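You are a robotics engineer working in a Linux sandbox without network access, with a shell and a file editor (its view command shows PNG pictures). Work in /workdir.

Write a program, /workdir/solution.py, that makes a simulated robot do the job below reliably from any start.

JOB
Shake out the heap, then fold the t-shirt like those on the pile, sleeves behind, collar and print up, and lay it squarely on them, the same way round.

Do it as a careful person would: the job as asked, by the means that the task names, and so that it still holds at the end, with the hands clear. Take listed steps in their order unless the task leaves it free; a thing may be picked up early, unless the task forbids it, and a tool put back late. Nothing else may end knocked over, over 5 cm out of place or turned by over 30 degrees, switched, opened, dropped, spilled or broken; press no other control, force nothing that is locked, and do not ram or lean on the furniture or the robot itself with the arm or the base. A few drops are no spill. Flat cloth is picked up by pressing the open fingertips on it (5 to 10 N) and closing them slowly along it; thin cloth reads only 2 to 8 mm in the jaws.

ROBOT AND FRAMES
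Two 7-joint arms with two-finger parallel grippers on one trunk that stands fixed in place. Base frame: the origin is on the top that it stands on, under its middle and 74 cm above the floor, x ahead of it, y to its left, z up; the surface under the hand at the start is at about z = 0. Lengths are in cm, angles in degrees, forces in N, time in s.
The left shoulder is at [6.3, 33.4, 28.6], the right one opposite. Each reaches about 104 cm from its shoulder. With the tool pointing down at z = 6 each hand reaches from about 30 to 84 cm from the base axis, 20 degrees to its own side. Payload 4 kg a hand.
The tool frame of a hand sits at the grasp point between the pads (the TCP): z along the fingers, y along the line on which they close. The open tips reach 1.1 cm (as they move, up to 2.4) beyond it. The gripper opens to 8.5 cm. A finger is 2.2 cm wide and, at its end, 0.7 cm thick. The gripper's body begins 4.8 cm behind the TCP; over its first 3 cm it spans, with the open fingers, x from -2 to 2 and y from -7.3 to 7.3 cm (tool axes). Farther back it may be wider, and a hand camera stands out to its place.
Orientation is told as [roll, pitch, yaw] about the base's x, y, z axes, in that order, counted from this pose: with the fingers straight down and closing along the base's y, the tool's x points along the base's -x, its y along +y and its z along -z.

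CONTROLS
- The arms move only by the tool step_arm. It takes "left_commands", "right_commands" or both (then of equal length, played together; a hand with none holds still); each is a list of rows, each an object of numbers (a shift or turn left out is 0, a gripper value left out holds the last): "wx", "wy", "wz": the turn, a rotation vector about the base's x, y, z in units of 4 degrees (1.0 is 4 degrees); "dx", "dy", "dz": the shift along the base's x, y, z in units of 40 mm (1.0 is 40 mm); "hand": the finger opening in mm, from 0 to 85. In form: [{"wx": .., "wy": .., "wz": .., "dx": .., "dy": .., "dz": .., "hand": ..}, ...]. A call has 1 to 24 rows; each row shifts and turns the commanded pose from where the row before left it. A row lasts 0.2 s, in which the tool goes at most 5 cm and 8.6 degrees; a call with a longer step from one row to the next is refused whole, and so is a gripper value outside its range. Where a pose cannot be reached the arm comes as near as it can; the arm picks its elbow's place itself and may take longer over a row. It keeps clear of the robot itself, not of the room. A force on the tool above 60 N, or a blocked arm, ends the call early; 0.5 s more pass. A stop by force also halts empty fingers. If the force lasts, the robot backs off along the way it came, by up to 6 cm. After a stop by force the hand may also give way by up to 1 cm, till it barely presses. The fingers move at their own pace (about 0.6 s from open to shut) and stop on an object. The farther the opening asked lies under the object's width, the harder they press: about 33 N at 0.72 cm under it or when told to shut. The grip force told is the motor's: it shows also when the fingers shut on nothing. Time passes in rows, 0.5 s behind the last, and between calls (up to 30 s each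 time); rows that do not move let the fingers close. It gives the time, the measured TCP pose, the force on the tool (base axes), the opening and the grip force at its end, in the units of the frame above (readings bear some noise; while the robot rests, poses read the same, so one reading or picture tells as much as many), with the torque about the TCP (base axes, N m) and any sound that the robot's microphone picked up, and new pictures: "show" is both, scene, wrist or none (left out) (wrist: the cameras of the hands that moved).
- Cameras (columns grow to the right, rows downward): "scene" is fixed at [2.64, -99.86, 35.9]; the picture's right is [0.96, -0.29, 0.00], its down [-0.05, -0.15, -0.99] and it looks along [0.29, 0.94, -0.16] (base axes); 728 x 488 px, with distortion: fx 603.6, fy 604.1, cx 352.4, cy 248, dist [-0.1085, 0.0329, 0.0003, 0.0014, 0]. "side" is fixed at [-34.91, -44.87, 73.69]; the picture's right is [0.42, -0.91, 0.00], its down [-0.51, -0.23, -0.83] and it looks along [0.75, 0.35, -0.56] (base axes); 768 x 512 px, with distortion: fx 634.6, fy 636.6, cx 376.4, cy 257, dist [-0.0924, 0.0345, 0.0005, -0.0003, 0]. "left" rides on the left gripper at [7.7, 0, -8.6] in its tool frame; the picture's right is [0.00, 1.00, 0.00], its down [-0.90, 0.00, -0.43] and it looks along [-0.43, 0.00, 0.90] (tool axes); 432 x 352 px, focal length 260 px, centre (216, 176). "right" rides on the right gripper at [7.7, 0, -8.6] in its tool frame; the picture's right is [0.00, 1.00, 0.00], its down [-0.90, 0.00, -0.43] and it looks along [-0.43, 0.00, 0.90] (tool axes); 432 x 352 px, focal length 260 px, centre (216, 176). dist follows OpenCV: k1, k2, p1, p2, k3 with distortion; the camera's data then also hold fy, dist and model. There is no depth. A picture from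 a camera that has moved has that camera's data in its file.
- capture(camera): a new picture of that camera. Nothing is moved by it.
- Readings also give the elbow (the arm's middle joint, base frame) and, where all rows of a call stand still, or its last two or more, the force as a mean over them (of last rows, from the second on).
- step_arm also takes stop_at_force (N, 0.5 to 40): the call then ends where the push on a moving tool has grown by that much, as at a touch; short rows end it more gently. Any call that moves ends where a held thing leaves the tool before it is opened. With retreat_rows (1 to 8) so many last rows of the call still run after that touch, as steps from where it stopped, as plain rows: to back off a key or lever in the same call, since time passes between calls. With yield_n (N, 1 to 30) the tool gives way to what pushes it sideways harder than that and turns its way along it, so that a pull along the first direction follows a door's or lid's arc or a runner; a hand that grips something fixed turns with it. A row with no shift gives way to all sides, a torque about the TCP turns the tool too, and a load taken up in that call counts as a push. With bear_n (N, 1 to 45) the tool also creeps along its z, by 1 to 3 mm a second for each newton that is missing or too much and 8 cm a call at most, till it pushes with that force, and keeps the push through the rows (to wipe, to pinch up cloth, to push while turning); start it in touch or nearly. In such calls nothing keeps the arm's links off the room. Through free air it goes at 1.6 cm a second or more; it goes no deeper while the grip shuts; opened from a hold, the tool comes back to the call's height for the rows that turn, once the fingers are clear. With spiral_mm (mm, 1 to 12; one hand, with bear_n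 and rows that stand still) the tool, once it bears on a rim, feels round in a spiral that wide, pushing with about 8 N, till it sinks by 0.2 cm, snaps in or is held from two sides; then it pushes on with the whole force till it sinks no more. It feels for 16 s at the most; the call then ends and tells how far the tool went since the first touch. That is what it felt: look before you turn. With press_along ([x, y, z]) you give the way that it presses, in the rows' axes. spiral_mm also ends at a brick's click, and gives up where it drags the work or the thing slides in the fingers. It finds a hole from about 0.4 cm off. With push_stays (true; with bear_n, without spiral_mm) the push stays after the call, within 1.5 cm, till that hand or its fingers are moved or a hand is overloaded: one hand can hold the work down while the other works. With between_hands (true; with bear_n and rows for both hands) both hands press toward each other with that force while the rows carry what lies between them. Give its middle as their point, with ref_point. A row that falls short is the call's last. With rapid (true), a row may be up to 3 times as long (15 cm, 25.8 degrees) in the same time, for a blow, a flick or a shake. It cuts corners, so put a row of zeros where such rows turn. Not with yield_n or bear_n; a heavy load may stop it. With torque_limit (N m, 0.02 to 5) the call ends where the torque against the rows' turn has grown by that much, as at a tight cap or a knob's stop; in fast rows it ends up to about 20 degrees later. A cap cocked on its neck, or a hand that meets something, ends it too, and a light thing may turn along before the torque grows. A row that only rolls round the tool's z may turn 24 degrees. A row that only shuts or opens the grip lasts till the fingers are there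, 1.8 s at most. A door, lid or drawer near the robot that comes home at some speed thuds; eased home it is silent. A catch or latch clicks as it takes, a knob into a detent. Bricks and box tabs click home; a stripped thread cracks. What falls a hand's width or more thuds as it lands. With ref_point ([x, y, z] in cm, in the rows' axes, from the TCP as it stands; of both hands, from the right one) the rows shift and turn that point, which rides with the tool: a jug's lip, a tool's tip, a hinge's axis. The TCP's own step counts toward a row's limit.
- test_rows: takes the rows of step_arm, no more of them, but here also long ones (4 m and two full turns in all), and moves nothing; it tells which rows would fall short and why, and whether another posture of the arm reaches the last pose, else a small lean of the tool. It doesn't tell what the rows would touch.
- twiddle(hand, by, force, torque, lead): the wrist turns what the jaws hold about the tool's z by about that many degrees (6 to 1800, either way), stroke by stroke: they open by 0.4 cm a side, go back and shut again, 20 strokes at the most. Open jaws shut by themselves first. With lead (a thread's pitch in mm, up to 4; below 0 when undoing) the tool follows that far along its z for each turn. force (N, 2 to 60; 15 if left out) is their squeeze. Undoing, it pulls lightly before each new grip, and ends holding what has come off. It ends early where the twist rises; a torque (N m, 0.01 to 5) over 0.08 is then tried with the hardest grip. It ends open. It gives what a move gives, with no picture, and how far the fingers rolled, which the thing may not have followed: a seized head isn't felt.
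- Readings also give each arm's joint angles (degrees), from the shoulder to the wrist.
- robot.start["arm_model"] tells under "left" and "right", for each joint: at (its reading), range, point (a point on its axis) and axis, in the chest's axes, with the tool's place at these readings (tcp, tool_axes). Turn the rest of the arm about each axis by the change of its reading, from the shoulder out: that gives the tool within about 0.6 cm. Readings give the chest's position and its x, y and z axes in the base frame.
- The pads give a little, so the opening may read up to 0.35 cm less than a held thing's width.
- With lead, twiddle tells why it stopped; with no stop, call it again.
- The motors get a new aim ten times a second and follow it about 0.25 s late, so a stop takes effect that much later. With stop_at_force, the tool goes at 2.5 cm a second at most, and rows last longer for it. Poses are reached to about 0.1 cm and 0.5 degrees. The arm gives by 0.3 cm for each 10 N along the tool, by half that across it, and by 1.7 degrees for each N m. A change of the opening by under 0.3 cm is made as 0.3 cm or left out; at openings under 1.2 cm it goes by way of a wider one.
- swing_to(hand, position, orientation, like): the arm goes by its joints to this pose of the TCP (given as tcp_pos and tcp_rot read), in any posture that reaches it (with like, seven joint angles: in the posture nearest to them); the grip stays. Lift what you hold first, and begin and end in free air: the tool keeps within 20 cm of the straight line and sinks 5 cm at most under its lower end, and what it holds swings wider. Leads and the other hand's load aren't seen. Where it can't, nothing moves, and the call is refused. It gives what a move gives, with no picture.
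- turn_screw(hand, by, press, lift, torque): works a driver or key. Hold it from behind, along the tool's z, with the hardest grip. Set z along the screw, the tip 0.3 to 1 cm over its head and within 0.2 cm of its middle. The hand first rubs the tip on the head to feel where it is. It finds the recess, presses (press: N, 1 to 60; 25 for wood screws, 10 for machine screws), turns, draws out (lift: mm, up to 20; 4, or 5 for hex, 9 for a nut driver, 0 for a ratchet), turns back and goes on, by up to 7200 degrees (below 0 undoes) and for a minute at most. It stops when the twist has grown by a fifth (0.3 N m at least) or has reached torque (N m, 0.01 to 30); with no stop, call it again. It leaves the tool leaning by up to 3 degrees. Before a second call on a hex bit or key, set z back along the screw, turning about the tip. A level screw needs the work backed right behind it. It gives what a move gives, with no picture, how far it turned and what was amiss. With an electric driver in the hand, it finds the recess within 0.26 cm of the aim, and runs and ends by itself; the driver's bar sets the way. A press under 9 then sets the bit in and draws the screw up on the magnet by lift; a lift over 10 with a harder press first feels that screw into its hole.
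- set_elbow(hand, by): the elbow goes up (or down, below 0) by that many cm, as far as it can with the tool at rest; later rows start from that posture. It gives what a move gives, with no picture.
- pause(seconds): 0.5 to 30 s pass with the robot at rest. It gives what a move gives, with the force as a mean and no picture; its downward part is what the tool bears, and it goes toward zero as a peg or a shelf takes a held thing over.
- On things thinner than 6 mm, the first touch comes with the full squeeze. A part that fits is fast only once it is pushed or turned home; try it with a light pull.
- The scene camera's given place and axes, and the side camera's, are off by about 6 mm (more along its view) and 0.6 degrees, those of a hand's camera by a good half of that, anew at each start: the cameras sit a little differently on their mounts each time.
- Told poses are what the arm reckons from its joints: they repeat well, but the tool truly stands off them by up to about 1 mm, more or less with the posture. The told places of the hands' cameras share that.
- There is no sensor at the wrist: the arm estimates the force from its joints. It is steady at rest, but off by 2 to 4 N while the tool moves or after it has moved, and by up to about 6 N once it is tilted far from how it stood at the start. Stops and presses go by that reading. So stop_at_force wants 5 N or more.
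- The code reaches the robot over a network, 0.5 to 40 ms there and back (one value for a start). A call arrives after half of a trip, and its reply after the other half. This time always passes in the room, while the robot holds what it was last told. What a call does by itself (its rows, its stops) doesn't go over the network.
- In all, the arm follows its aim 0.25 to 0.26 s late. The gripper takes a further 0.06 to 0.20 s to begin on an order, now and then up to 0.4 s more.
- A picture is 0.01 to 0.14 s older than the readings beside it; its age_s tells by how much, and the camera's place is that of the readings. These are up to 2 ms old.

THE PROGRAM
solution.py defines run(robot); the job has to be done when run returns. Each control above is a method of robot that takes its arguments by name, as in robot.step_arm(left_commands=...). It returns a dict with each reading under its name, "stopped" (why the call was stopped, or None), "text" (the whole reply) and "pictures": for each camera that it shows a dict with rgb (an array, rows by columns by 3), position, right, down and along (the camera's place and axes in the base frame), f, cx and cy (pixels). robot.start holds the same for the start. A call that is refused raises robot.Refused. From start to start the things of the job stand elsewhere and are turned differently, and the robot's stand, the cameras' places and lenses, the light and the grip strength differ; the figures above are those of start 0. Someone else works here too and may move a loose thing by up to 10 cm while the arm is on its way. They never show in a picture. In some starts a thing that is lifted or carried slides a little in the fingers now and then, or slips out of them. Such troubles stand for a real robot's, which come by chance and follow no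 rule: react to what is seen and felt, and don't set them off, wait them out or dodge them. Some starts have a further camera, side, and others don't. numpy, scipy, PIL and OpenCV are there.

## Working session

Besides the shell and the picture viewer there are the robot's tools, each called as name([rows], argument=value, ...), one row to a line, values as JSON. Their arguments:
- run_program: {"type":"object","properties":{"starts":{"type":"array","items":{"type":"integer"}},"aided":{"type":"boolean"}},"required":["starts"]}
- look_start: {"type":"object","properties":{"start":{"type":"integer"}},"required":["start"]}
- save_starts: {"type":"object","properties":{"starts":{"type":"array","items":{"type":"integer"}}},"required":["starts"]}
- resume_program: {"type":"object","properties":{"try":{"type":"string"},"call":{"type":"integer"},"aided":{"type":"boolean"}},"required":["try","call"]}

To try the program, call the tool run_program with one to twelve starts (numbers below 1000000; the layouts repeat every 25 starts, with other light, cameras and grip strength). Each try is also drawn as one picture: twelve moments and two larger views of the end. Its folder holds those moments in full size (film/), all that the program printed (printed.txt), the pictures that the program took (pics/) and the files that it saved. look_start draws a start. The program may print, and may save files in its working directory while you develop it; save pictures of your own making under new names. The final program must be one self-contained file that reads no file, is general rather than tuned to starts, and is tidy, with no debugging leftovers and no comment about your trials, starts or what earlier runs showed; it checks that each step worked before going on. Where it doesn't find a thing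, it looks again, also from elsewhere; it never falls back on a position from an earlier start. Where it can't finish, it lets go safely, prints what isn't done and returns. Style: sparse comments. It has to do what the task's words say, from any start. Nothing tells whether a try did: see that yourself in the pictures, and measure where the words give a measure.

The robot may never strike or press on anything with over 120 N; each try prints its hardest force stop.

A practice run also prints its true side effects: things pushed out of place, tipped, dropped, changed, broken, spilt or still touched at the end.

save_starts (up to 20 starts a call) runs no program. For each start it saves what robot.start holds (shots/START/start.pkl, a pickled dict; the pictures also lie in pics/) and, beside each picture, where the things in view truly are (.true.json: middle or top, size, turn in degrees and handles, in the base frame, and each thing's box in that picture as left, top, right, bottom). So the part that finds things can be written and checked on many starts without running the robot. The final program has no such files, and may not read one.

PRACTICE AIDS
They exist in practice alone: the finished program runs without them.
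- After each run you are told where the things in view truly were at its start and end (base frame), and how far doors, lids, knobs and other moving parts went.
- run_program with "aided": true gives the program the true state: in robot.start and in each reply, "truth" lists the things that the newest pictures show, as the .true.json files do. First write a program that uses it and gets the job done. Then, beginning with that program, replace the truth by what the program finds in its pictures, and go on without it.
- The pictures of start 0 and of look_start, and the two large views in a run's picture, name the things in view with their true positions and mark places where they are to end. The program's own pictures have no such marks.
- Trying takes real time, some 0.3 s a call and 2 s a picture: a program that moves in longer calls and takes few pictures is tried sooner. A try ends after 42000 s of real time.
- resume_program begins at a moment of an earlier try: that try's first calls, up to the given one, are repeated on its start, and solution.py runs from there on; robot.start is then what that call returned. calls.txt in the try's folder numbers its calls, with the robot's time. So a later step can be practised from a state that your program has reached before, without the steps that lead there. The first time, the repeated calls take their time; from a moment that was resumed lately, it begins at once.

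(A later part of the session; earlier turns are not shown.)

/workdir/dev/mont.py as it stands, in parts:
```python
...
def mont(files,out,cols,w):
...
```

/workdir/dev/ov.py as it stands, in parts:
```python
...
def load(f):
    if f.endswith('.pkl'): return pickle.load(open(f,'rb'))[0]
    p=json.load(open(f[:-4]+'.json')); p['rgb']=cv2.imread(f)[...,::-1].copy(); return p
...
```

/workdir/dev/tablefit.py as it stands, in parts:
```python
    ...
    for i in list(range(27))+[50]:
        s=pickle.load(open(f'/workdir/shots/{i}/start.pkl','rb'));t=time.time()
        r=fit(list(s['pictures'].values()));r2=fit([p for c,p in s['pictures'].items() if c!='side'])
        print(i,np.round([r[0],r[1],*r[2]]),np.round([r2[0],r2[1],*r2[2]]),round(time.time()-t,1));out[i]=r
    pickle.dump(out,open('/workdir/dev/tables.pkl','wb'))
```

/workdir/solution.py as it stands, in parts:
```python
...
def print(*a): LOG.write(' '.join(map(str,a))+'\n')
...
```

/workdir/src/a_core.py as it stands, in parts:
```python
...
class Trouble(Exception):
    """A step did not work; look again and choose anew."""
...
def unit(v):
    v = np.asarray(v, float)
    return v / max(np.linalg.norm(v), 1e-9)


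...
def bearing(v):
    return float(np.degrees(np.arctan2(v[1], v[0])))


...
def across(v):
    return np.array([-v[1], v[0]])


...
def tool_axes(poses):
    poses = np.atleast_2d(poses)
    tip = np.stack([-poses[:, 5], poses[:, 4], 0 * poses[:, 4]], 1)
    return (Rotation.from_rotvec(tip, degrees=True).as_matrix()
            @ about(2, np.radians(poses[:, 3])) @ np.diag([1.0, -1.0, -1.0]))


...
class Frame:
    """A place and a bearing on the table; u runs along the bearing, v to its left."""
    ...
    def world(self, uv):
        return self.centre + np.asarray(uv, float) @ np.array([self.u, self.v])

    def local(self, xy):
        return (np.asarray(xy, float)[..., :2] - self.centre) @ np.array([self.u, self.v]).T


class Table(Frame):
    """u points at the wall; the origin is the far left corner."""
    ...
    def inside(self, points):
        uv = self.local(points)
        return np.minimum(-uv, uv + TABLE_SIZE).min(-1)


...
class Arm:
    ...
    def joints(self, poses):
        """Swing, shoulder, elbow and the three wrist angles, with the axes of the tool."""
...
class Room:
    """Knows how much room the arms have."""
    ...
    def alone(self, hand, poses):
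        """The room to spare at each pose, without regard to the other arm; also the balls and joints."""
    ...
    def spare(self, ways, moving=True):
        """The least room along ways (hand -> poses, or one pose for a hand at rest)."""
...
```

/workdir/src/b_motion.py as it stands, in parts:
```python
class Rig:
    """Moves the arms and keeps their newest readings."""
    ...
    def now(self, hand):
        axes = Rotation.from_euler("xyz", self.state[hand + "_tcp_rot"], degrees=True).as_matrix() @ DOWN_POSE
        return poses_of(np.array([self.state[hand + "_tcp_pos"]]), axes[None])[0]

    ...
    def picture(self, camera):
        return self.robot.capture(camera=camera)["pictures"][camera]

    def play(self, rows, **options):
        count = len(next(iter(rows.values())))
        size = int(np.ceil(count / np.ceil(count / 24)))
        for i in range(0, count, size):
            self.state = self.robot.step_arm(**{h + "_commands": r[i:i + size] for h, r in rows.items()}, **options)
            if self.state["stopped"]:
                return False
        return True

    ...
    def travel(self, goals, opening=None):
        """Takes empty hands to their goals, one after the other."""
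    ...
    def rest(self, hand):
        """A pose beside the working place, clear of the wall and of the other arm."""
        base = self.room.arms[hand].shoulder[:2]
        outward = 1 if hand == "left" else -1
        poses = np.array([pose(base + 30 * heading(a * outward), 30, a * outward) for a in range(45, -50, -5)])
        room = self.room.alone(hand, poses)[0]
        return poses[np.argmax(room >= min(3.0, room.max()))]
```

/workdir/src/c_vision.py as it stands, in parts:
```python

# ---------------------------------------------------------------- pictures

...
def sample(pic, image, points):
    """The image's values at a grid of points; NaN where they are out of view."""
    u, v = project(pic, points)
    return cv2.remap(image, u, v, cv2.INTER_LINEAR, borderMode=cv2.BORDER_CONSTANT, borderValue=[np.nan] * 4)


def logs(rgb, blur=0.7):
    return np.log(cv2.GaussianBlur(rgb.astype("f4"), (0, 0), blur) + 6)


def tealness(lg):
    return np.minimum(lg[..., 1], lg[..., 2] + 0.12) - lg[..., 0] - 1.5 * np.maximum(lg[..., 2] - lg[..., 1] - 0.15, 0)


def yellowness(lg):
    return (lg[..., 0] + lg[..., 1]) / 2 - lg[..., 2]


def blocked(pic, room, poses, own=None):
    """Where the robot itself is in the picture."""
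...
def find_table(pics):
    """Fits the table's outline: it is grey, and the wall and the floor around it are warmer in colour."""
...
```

View /workdir/dev/a.png

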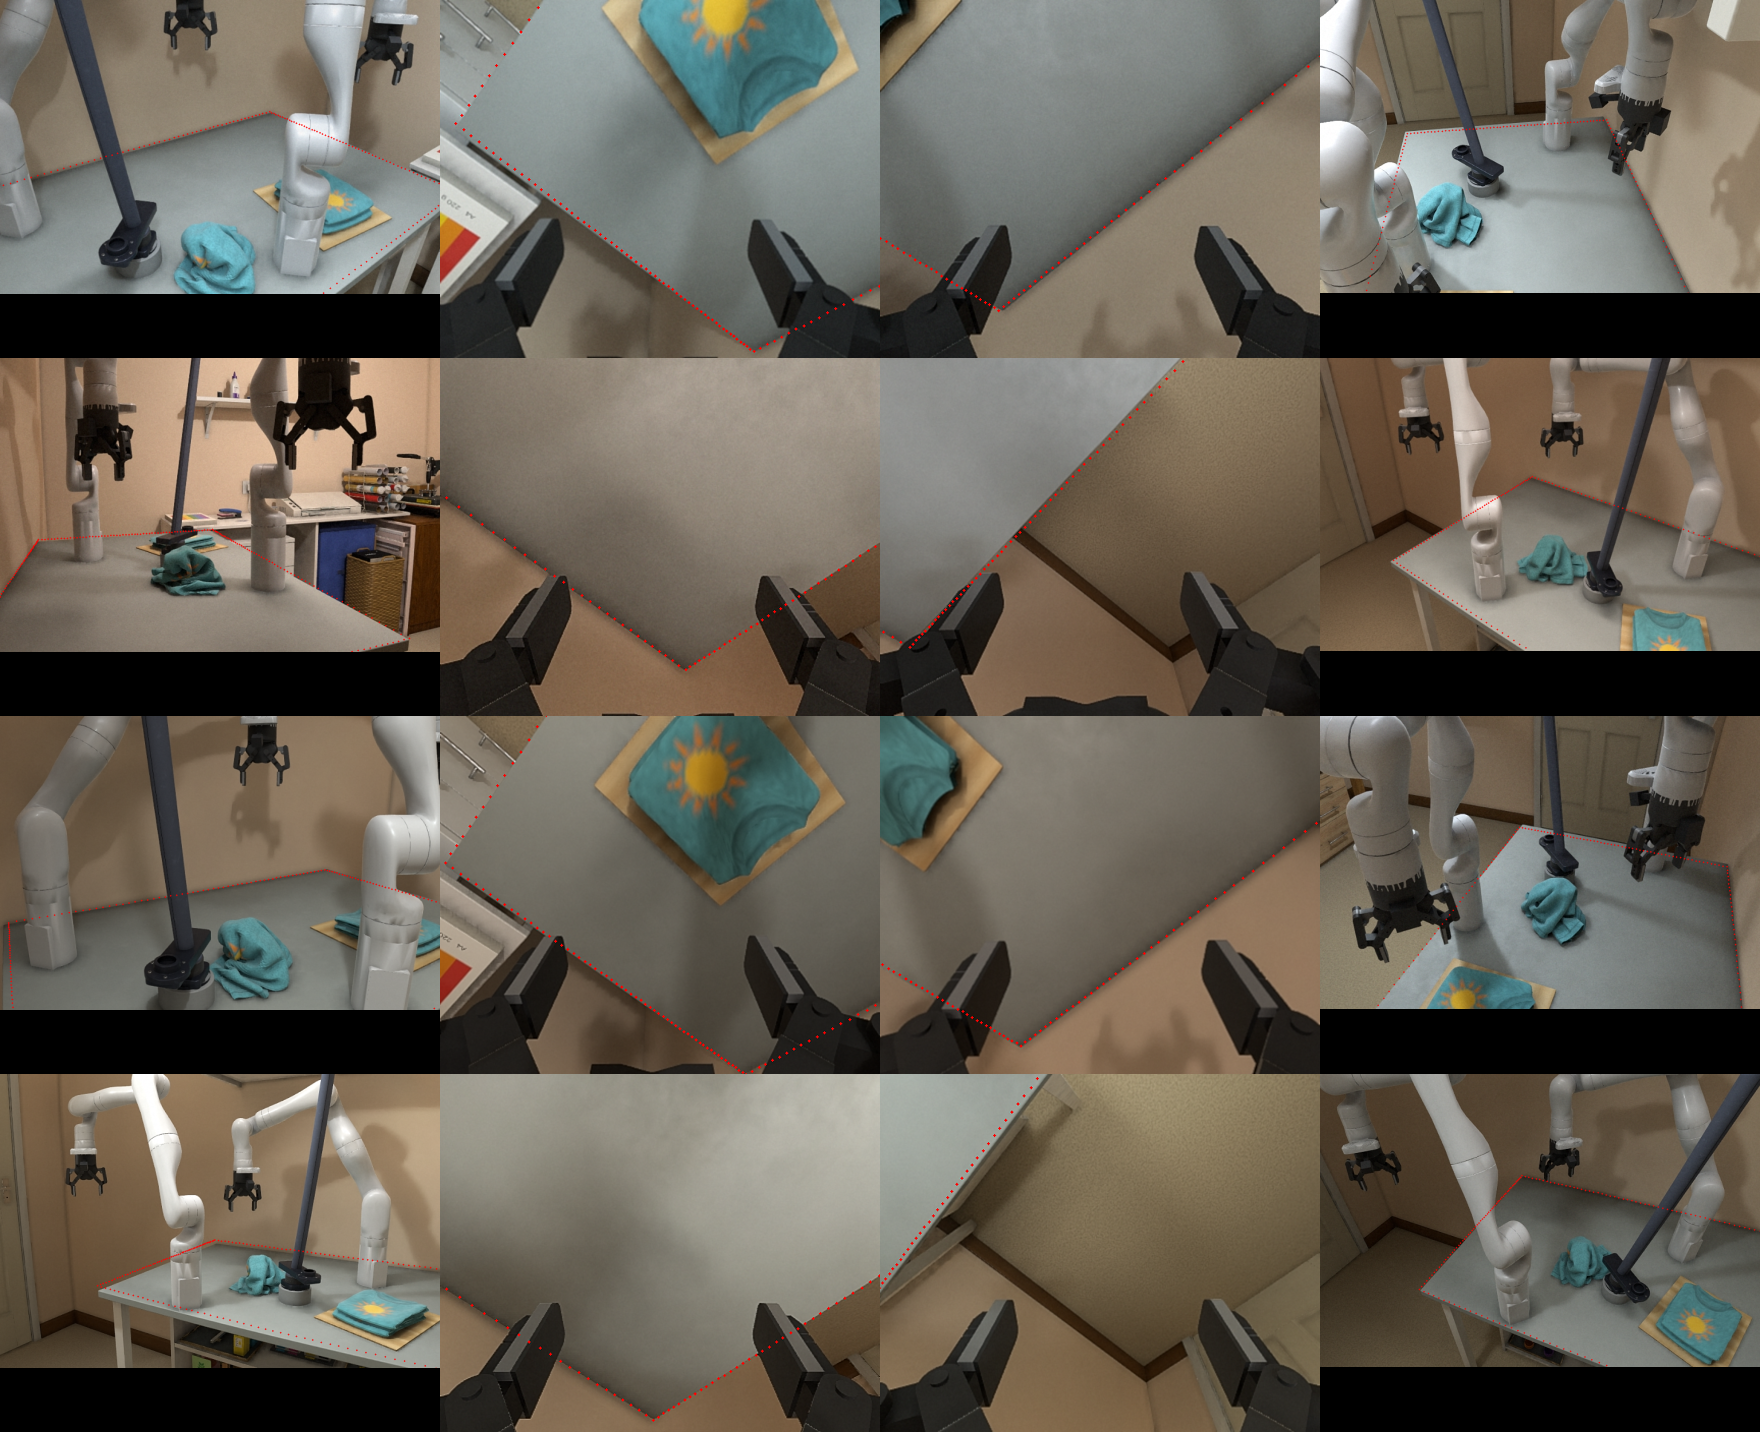

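```bash
cd /workdir; cat >> src/c_vision.py <<'E'


class View:
    """A picture with its colours set against the table's grey: where cloth is, and where the print."""

    def __init__(self, pic, room, poses, own=None):
        self.pic = pic
        hidden = blocked(pic, room, poses, own)
        lg = logs(pic["rgb"], 0.5)
        grid = np.stack(np.meshgrid(*(-np.arange(3, s - 2, 1.5) for s in TABLE_SIZE)), -1)
        grey = sample(pic, np.where((hidden | (tealness(lg) > 0.15))[..., None], np.nan, lg),
                      np.dstack([room.table.world(grid), np.zeros(grid.shape[:2])])).reshape(-1, 3)
        grey = grey[np.isfinite(grey[:, 0])]
        if len(grey) > 40:
            lg = lg - np.median(grey - grey.mean(1, keepdims=True), axis=0).astype("f4")
        teal = tealness(lg)
        level = np.median(teal[teal > 0.3]) if (teal > 0.3).sum() > 50 else 0.6
        teal = np.clip(teal / np.clip(0.75 * level, 0.35, 0.6), 0, 1)
        lit = lg.max(-1) > np.log(26)
        sun = (yellowness(lg) > 0.85) & (lg[..., 0] > np.log(70)) & ndimage.binary_dilation(teal > 0.5, iterations=22)
        rim = ndimage.binary_closing((teal > 0.5) | sun, iterations=3) & ndimage.binary_dilation(sun, iterations=4)
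        self.layers = np.dstack([np.maximum(teal * lit, rim), sun, lg[..., 1]]).astype("f4")
        self.layers[hidden] = np.nan


class Chart:
    """What the views agree on, seen from above at the height z."""

    CELL = 0.25

    def __init__(self, views, table, z=0.4):
        self.table, self.views = table, views
        grid = np.stack(np.meshgrid(*(-np.arange(-4, s + 4, self.CELL) for s in TABLE_SIZE), indexing="ij"), -1)
        self.xy = table.world(grid)
        points = np.dstack([self.xy, np.full(grid.shape[:2], z)])
        self.layers = np.array([sample(v.pic, v.layers, points) for v in views])
        known = np.isfinite(self.layers[..., 0])
        self.count = known.sum(0)
        self.on_table = table.inside(self.xy) > 0
        cloth = np.where(known, self.layers[..., 0], 1).min(0) > 0.5
        self.cloth = ndimage.binary_opening(cloth & (self.count > 0), iterations=1)
        self.sun = np.nan_to_num(self.layers[..., 1]).max(0) > 0.5

    def cells(self, xy):
        return (4 - self.table.local(xy)) / self.CELL

    def place(self, cells):
        return self.table.world(4 - np.asarray(cells, float) * self.CELL)

    def read(self, image, xy):
        cells = self.cells(xy)
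        return ndimage.map_coordinates(image.astype("f4"), np.moveaxis(cells, -1, 0), order=1, mode="nearest")

    def blobs(self, mask, least):
        """The connected parts of at least so many square cm, largest first."""
        labels, count = ndimage.label(mask)
        areas = np.bincount(labels.ravel())[1:] * self.CELL ** 2
        return [labels == i + 1 for i in np.argsort(-areas) if areas[i] >= least]

    def middle(self, mask):
        return self.xy[mask].mean(0)

    def area(self, mask):
        return mask.sum() * self.CELL ** 2


class Pile(Frame):
    """The top shirt of the pile; u points at its collar."""

    def __init__(self, centre, angle, length, width, top):
        super().__init__(centre, angle)
        self.length, self.width, self.top = length, width, top

    def distance(self, xy):
        """How far points are outside the pile and its board."""
        out = np.abs(self.local(xy)) - [self.length / 2 + 3, self.width / 2 + 3]
        return np.linalg.norm(np.maximum(out, 0), axis=-1) + np.minimum(out.max(-1), 0)


def box_of(points, rough):
    """The rectangle that fits the points, with its u within 30 degrees of the rough bearing."""
    fits = []
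    for angle in rough + np.arange(-30, 30, 0.5):
        uv = Frame((0, 0), angle).local(points)
        low, high = np.percentile(uv, [1.5, 98.5], axis=0)
        fits.append((np.prod(high - low), angle))
    frame = Frame((0, 0), min(fits)[1])
    low, high = np.percentile(frame.local(points), [0.3, 99.7], axis=0)
    return Frame(frame.world((low + high) / 2), frame.angle), high - low


def read_pile(views, table, near):
    """Measures a folded shirt with its print up from two or more views, or gives None."""
    lines = []
    for view in views:
        chart = Chart([view], table, 4.0)
        suns = chart.blobs(ndimage.binary_opening(chart.sun & chart.cloth, iterations=5), 8)
        suns = [m for m in map(chart.middle, suns) if np.linalg.norm(m - near) < 16]
        if suns:
            lines.append((np.array(view.pic["position"]), unit(at(suns[0], 4.0) - view.pic["position"])))
    if len(lines) < 2:
        return None
    flat = [np.eye(3) - np.outer(d, d) for _, d in lines]
    sun = np.linalg.lstsq(sum(flat), sum(f @ p for f, (p, _) in zip(flat, lines)), rcond=None)[0]
    chart = Chart(views, table, sun[2] - 0.4)
    tops = [b for b in chart.blobs(ndimage.binary_fill_holes(chart.cloth), 200) if chart.read(b, sun[None])[0] > 0.5]
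    if not tops:
        return None
    top = ndimage.binary_opening(tops[0], iterations=4)
    box, (length, width) = box_of(chart.xy[top], bearing(chart.middle(top) - sun[:2]))
    if not (15 < width < 26 and 18 < length < 30 and chart.area(top) > 0.8 * length * width):
        return None
    return Pile(box.centre, box.angle, length, width, sun[2])
E
cat > src/d_look.py <<'E'


class Eyes:
    """Takes the hand cameras to where they see something."""

    AIM = unit([-0.22, 0.0, 1.0])  # a line of sight in the tool frame that the fingers are well clear of

    def __init__(self, rig):
        self.rig, self.room = rig, rig.room

    def view(self, camera):
        poses = {h: self.rig.now(h) for h in HANDS}
        return View(self.rig.picture(camera), self.room, poses, camera if camera in HANDS else None)

    def stations(self, hand, target, height, slant):
        """Poses that look at the target, those first whose line of sight has the slant asked for."""
        options = np.array(list(itertools.product(range(0, 360, 20), range(-36, 37, 6), range(-36, 37, 6), (0, 7, 14))))
        poses = np.c_[np.zeros((len(options), 3)), options[:, :3]]
        axes = tool_axes(poses)
        sight = axes @ self.AIM
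        poses[:, :3] = target + sight * ((height - options[:, 3] - target[2]) / sight[:, 2])[:, None] - axes @ CAMERA_AT
        cost = 60 * np.linalg.norm(sight[:, :2] - slant, axis=1) + 0.6 * options[:, 3]
        near = np.argsort(cost)[:2500]
        poses, cost = poses[near], cost[near]
        room, _, q = self.room.alone(hand, poses)
        present = self.room.arms[hand].joints(self.rig.now(hand))[0]
        cost += 0.02 * np.abs(q - present).max(1) + 0.08 * np.abs(q[:, 3]) + 2 * np.maximum(3 - room, 0)
        order = [i for i in np.argsort(cost) if room[i] > 0.5 and abs(q[i, 3]) < 60]
        return [(cost[i], hand, poses[i]) for i in order[:40:8]]

    def look_at(self, target, height=54.0, slant=(0.0, 0.0), hands=HANDS):
        options = sorted((s for h in hands for s in self.stations(h, target, height, slant)), key=lambda s: s[0])
        for _, hand, station in options:
            goals = {OTHER[hand]: self.rig.rest(OTHER[hand]), hand: station}
            if np.linalg.norm(self.rig.now(OTHER[hand])[:3] - goals[OTHER[hand]][:3]) < 3:
                del goals[OTHER[hand]]
            try:
                self.rig.travel(goals, opening=85)
            except Trouble:
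                continue
            self.rig.settle()
            return self.view(hand)
        raise Trouble("no place to look from")

    def pile_at(self, near):
        """Looks at a place from three sides and measures the pile, if it is there."""
        hand = min(HANDS, key=lambda h: np.linalg.norm(near - self.room.arms[h].shoulder[:2]))
        out = unit(near - self.room.arms[hand].shoulder[:2])
        views = [self.look_at(at(near, 4), 48, hands=[hand])]
        chart = Chart(views, self.room.table, 4.0)
        parts = [b for b in chart.blobs(chart.cloth, 60) if np.linalg.norm(chart.middle(b) - near) < 20]
        if not parts or chart.area(parts[0] & chart.sun) < 15:
            return None
        near = chart.middle(parts[0])
        views += [self.look_at(at(near, 4), 42, s * across(out), [hand]) for s in (-0.3, 0.3)]
        return read_pile(views, self.room.table, near)

    def find_pile(self, views):
        """Tries the teal things that the views show, then the parts of the table that they don't."""
        table, tried = self.room.table, []
        for _ in range(10):
            chart = Chart(views, table, 3.0)
            parts = sorted(chart.blobs(chart.cloth & chart.on_table, 30), key=lambda b: -(b & chart.sun).sum())
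            places = [chart.middle(b) for b in parts]
            unseen = ndimage.distance_transform_edt((chart.count == 0) & chart.on_table) * chart.CELL
            if unseen.max() > 4:
                places.append(chart.place(np.unravel_index(unseen.argmax(), unseen.shape)))
            places += [table.world([-u, -v]) for v in (100, 60, 20) for u in (60, 25)]
            near = next((p for p in places if all(np.linalg.norm(p - t) > 10 for t in tried)), None)
            if near is None:
                break
            tried.append(near)
            try:
                pile = self.pile_at(near)
            except Trouble:
                continue
            if pile:
                return pile
            views = views + [self.view(h) for h in HANDS]
        return None
E
python3 - <<'E'
s=open('/workdir/src/b_motion.py').read()
s=s.replace('''    def play(self''','''    def settle(self):
        self.state = self.robot.pause(seconds=0.5)

    def play(self''',1)
open('/workdir/src/b_motion.py','w').write(s)
E
cat > src/z_dev.py <<'E'


# ---- development only
import os, sys, time, pickle, traceback
INRUN = 'runs' in os.getcwd()
LOG = open('log.txt', 'w', buffering=1) if INRUN else sys.stdout
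START = int(os.getcwd().split('start')[-1].split('_')[0]) if INRUN and 'start' in os.getcwd() else 0
T0 = time.time()
np.set_printoptions(precision=1, suppress=True, linewidth=200)
def log(*a): LOG.write(' '.join(map(str, a)) + '\n')
class Spy:
    def __init__(s, robot): s.r = robot; s.start = robot.start; s.Refused = robot.Refused; s.n = 0; s.truth = {}; s.note(robot.start)
    def note(s, r):
        for t in r.get('truth') or []:
            if 'own_corners' in t: s.truth = t
    def __getattr__(s, name):
        def call(**kw):
            r = getattr(s.r, name)(**kw); s.n += 1; s.note(r)
            who = [f.name for f in traceback.extract_stack()[:-1] if f.name not in ('play', 'follow', 'call', '<module>')][-3:]
            if 'left_tcp_pos' in r and name != 'capture':
                n = max([len(v) for v in kw.values() if isinstance(v, list)] + [0])
                hs = [h for h in HANDS if h + '_commands' in kw or kw.get('hand') == h]
                log(f"#{s.n} [{time.time()-T0:.0f}s t={r['t']:.1f}] {name}/{n} {'>'.join(who)} {r['stopped'] or ''} " + ' | '.join(
                    f"{h[0]} {np.round(r[h+'_tcp_pos'],1).tolist()} F{r[h+'_force']} w{r[h+'_width']}/{r[h+'_finger_force']} q{np.round(r[h+'_joint angles']).astype(int).tolist()}" for h in hs))
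            else: log(f"#{s.n} {name} {kw.get('camera','')} {'>'.join(who)}")
            return r
        return call
def dump(name, obj): pickle.dump(obj, open(name + '.pkl', 'wb'))
_View_init = View.__init__
VIEWS = []
def _view_init(self, pic, room, poses, own=None):
    _View_init(self, pic, room, poses, own)
    self.id = len(VIEWS); VIEWS.append(1)
    if INRUN:
        q = {k: v for k, v in pic.items() if k != 'rgb'}
        dump(f'v{self.id:03d}', (q, cv2.imencode('.png', pic['rgb'])[1], poses, own, (room.table.centre, room.table.angle)))
View.__init__ = _view_init
E
cat > dev/e5.py <<'E'
def run(robot):
    robot=Spy(robot)
    table=find_table(list(robot.start['pictures'].values()))
    room=Room(robot.start,table);rig=Rig(robot,room);eyes=Eyes(rig)
    poses={h:rig.now(h) for h in HANDS}
    views=[View(p,room,poses,c if c in HANDS else None) for c,p in robot.start['pictures'].items()]
    pile=eyes.find_pile(views)
    log('PILE',pile and (pile.centre,pile.angle,pile.length,pile.width,pile.top))
    dump('layout',(table.centre,table.angle,pile and (pile.centre,pile.angle,pile.length,pile.width,pile.top)))
E
cat > dev/t.py <<'E'
import pickle,time,sys
for f in ('a_core','b_motion','c_vision'): exec(open(f'src/{f}.py').read())
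sys.path.insert(0,'dev');from mont import mont
TB=pickle.load(open('dev/tables.pkl','rb'));ims=[]
for i in range(25):
    s=pickle.load(open(f'shots/{i}/start.pkl','rb'));T=Table(*TB[i]);room=Room(s,T)
    class R: start=s
    rig=Rig(R,room);poses={h:rig.now(h) for h in HANDS}
    V=[View(p,room,poses,c if c in HANDS else None) for c,p in s['pictures'].items()]
    c=Chart(V,T,3.)
    im=np.dstack([c.cloth*255,(c.count>0)*90+c.cloth*100,c.sun*255]).astype('u1');cv2.putText(im,str(i),(5,30),0,1,(255,255,255),2);ims.append(im)
    print(i,[round(room.spare({h:poses[h]},False),1) for h in HANDS],[np.round(rig.rest(h)[:4]).tolist() for h in HANDS])
mont(ims,'dev/a.png',7,260)
E
python3 dev/t.py; cat > build.sh <<'E'
#!/bin/bash
cd /workdir; cat src/[a-y]_*.py src/z_dev.py "$@" > solution.py; python3 -m py_compile solution.py; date
E
chmod +x build.sh; ./build.sh dev/e5.py
```

```text
0 [np.float64(6.8), np.float64(5.5)] [[27.0, 54.0, 30.0, 45.0], [27.0, -54.0, 30.0, -45.0]]
1 [np.float64(6.3), np.float64(4.9)] [[32.0, 18.0, 30.0, -30.0], [27.0, -54.0, 30.0, -45.0]]
2 [np.float64(7.4), np.float64(12.9)] [[27.0, 54.0, 30.0, 45.0], [32.0, -18.0, 30.0, 30.0]]
3 [np.float64(6.1), np.float64(12.9)] [[27.0, 54.0, 30.0, 45.0], [34.0, -23.0, 30.0, 20.0]]
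4 [np.float64(6.8), np.float64(5.2)] [[34.0, 23.0, 30.0, -20.0], [27.0, -54.0, 30.0, -45.0]]
5 [np.float64(6.5), np.float64(6.1)] [[27.0, 54.0, 30.0, 45.0], [27.0, -54.0, 30.0, -45.0]]
6 [np.float64(6.4), np.float64(8.4)] [[27.0, 54.0, 30.0, 45.0], [27.0, -54.0, 30.0, -45.0]]
7 [np.float64(6.1), np.float64(3.9)] [[34.0, 23.0, 30.0, -20.0], [27.0, -54.0, 30.0, -45.0]]
8 [np.float64(5.6), np.float64(12.0)] [[27.0, 54.0, 30.0, 45.0], [34.0, -23.0, 30.0, 20.0]]
9 [np.float64(10.2), np.float64(15.0)] [[27.0, 54.0, 30.0, 45.0], [34.0, -23.0, 30.0, 20.0]]
10 [np.float64(4.0), np.float64(11.9)] [[32.0, 18.0, 30.0, -30.0], [27.0, -54.0, 30.0, -45.0]]
11 [np.float64(8.9), np.float64(4.7)] [[27.0, 54.0, 30.0, 45.0], [27.0, -54.0, 30.0, -45.0]]
12 [np.float64(7.1), np.float64(15.5)] [[27.0, 54.0, 30.0, 45.0], [34.0, -23.0, 30.0, 20.0]]
13 [np.float64(4.4), np.float64(6.0)] [[34.0, 23.0, 30.0, -20.0], [27.0, -54.0, 30.0, -45.0]]
14 [np.float64(7.3), np.float64(-1.2)] [[27.0, 54.0, 30.0, 45.0], [27.0, -54.0, 30.0, -45.0]]
15 [np.float64(4.7), np.float64(4.6)] [[32.0, 18.0, 30.0, -30.0], [27.0, -54.0, 30.0, -45.0]]
16 [np.float64(5.7), np.float64(4.1)] [[34.0, 23.0, 30.0, -20.0], [27.0, -54.0, 30.0, -45.0]]
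17 [np.float64(7.4), np.float64(4.9)] [[33.0, 20.0, 30.0, -25.0], [27.0, -54.0, 30.0, -45.0]]
18 [np.float64(5.6), np.float64(13.9)] [[27.0, 54.0, 30.0, 45.0], [34.0, -23.0, 30.0, 20.0]]
19 [np.float64(4.4), np.float64(13.3)] [[27.0, 54.0, 30.0, 45.0], [34.0, -23.0, 30.0, 20.0]]
20 [np.float64(14.0), np.float64(16.9)] [[27.0, 54.0, 30.0, 45.0], [34.0, -23.0, 30.0, 20.0]]
21 [np.float64(5.7), np.float64(8.7)] [[27.0, 54.0, 30.0, 45.0], [34.0, -23.0, 30.0, 20.0]]
22 [np.float64(5.9), np.float64(12.6)] [[27.0, 54.0, 30.0, 45.0], [34.0, -23.0, 30.0, 20.0]]
23 [np.float64(5.9), np.float64(-4.1)] [[27.0, 54.0, 30.0, 45.0], [27.0, -54.0, 30.0, -45.0]]
24 [np.float64(9.1), np.float64(13.4)] [[27.0, 54.0, 30.0, 45.0], [35.0, -25.0, 30.0, 15.0]]
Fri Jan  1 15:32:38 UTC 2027
```

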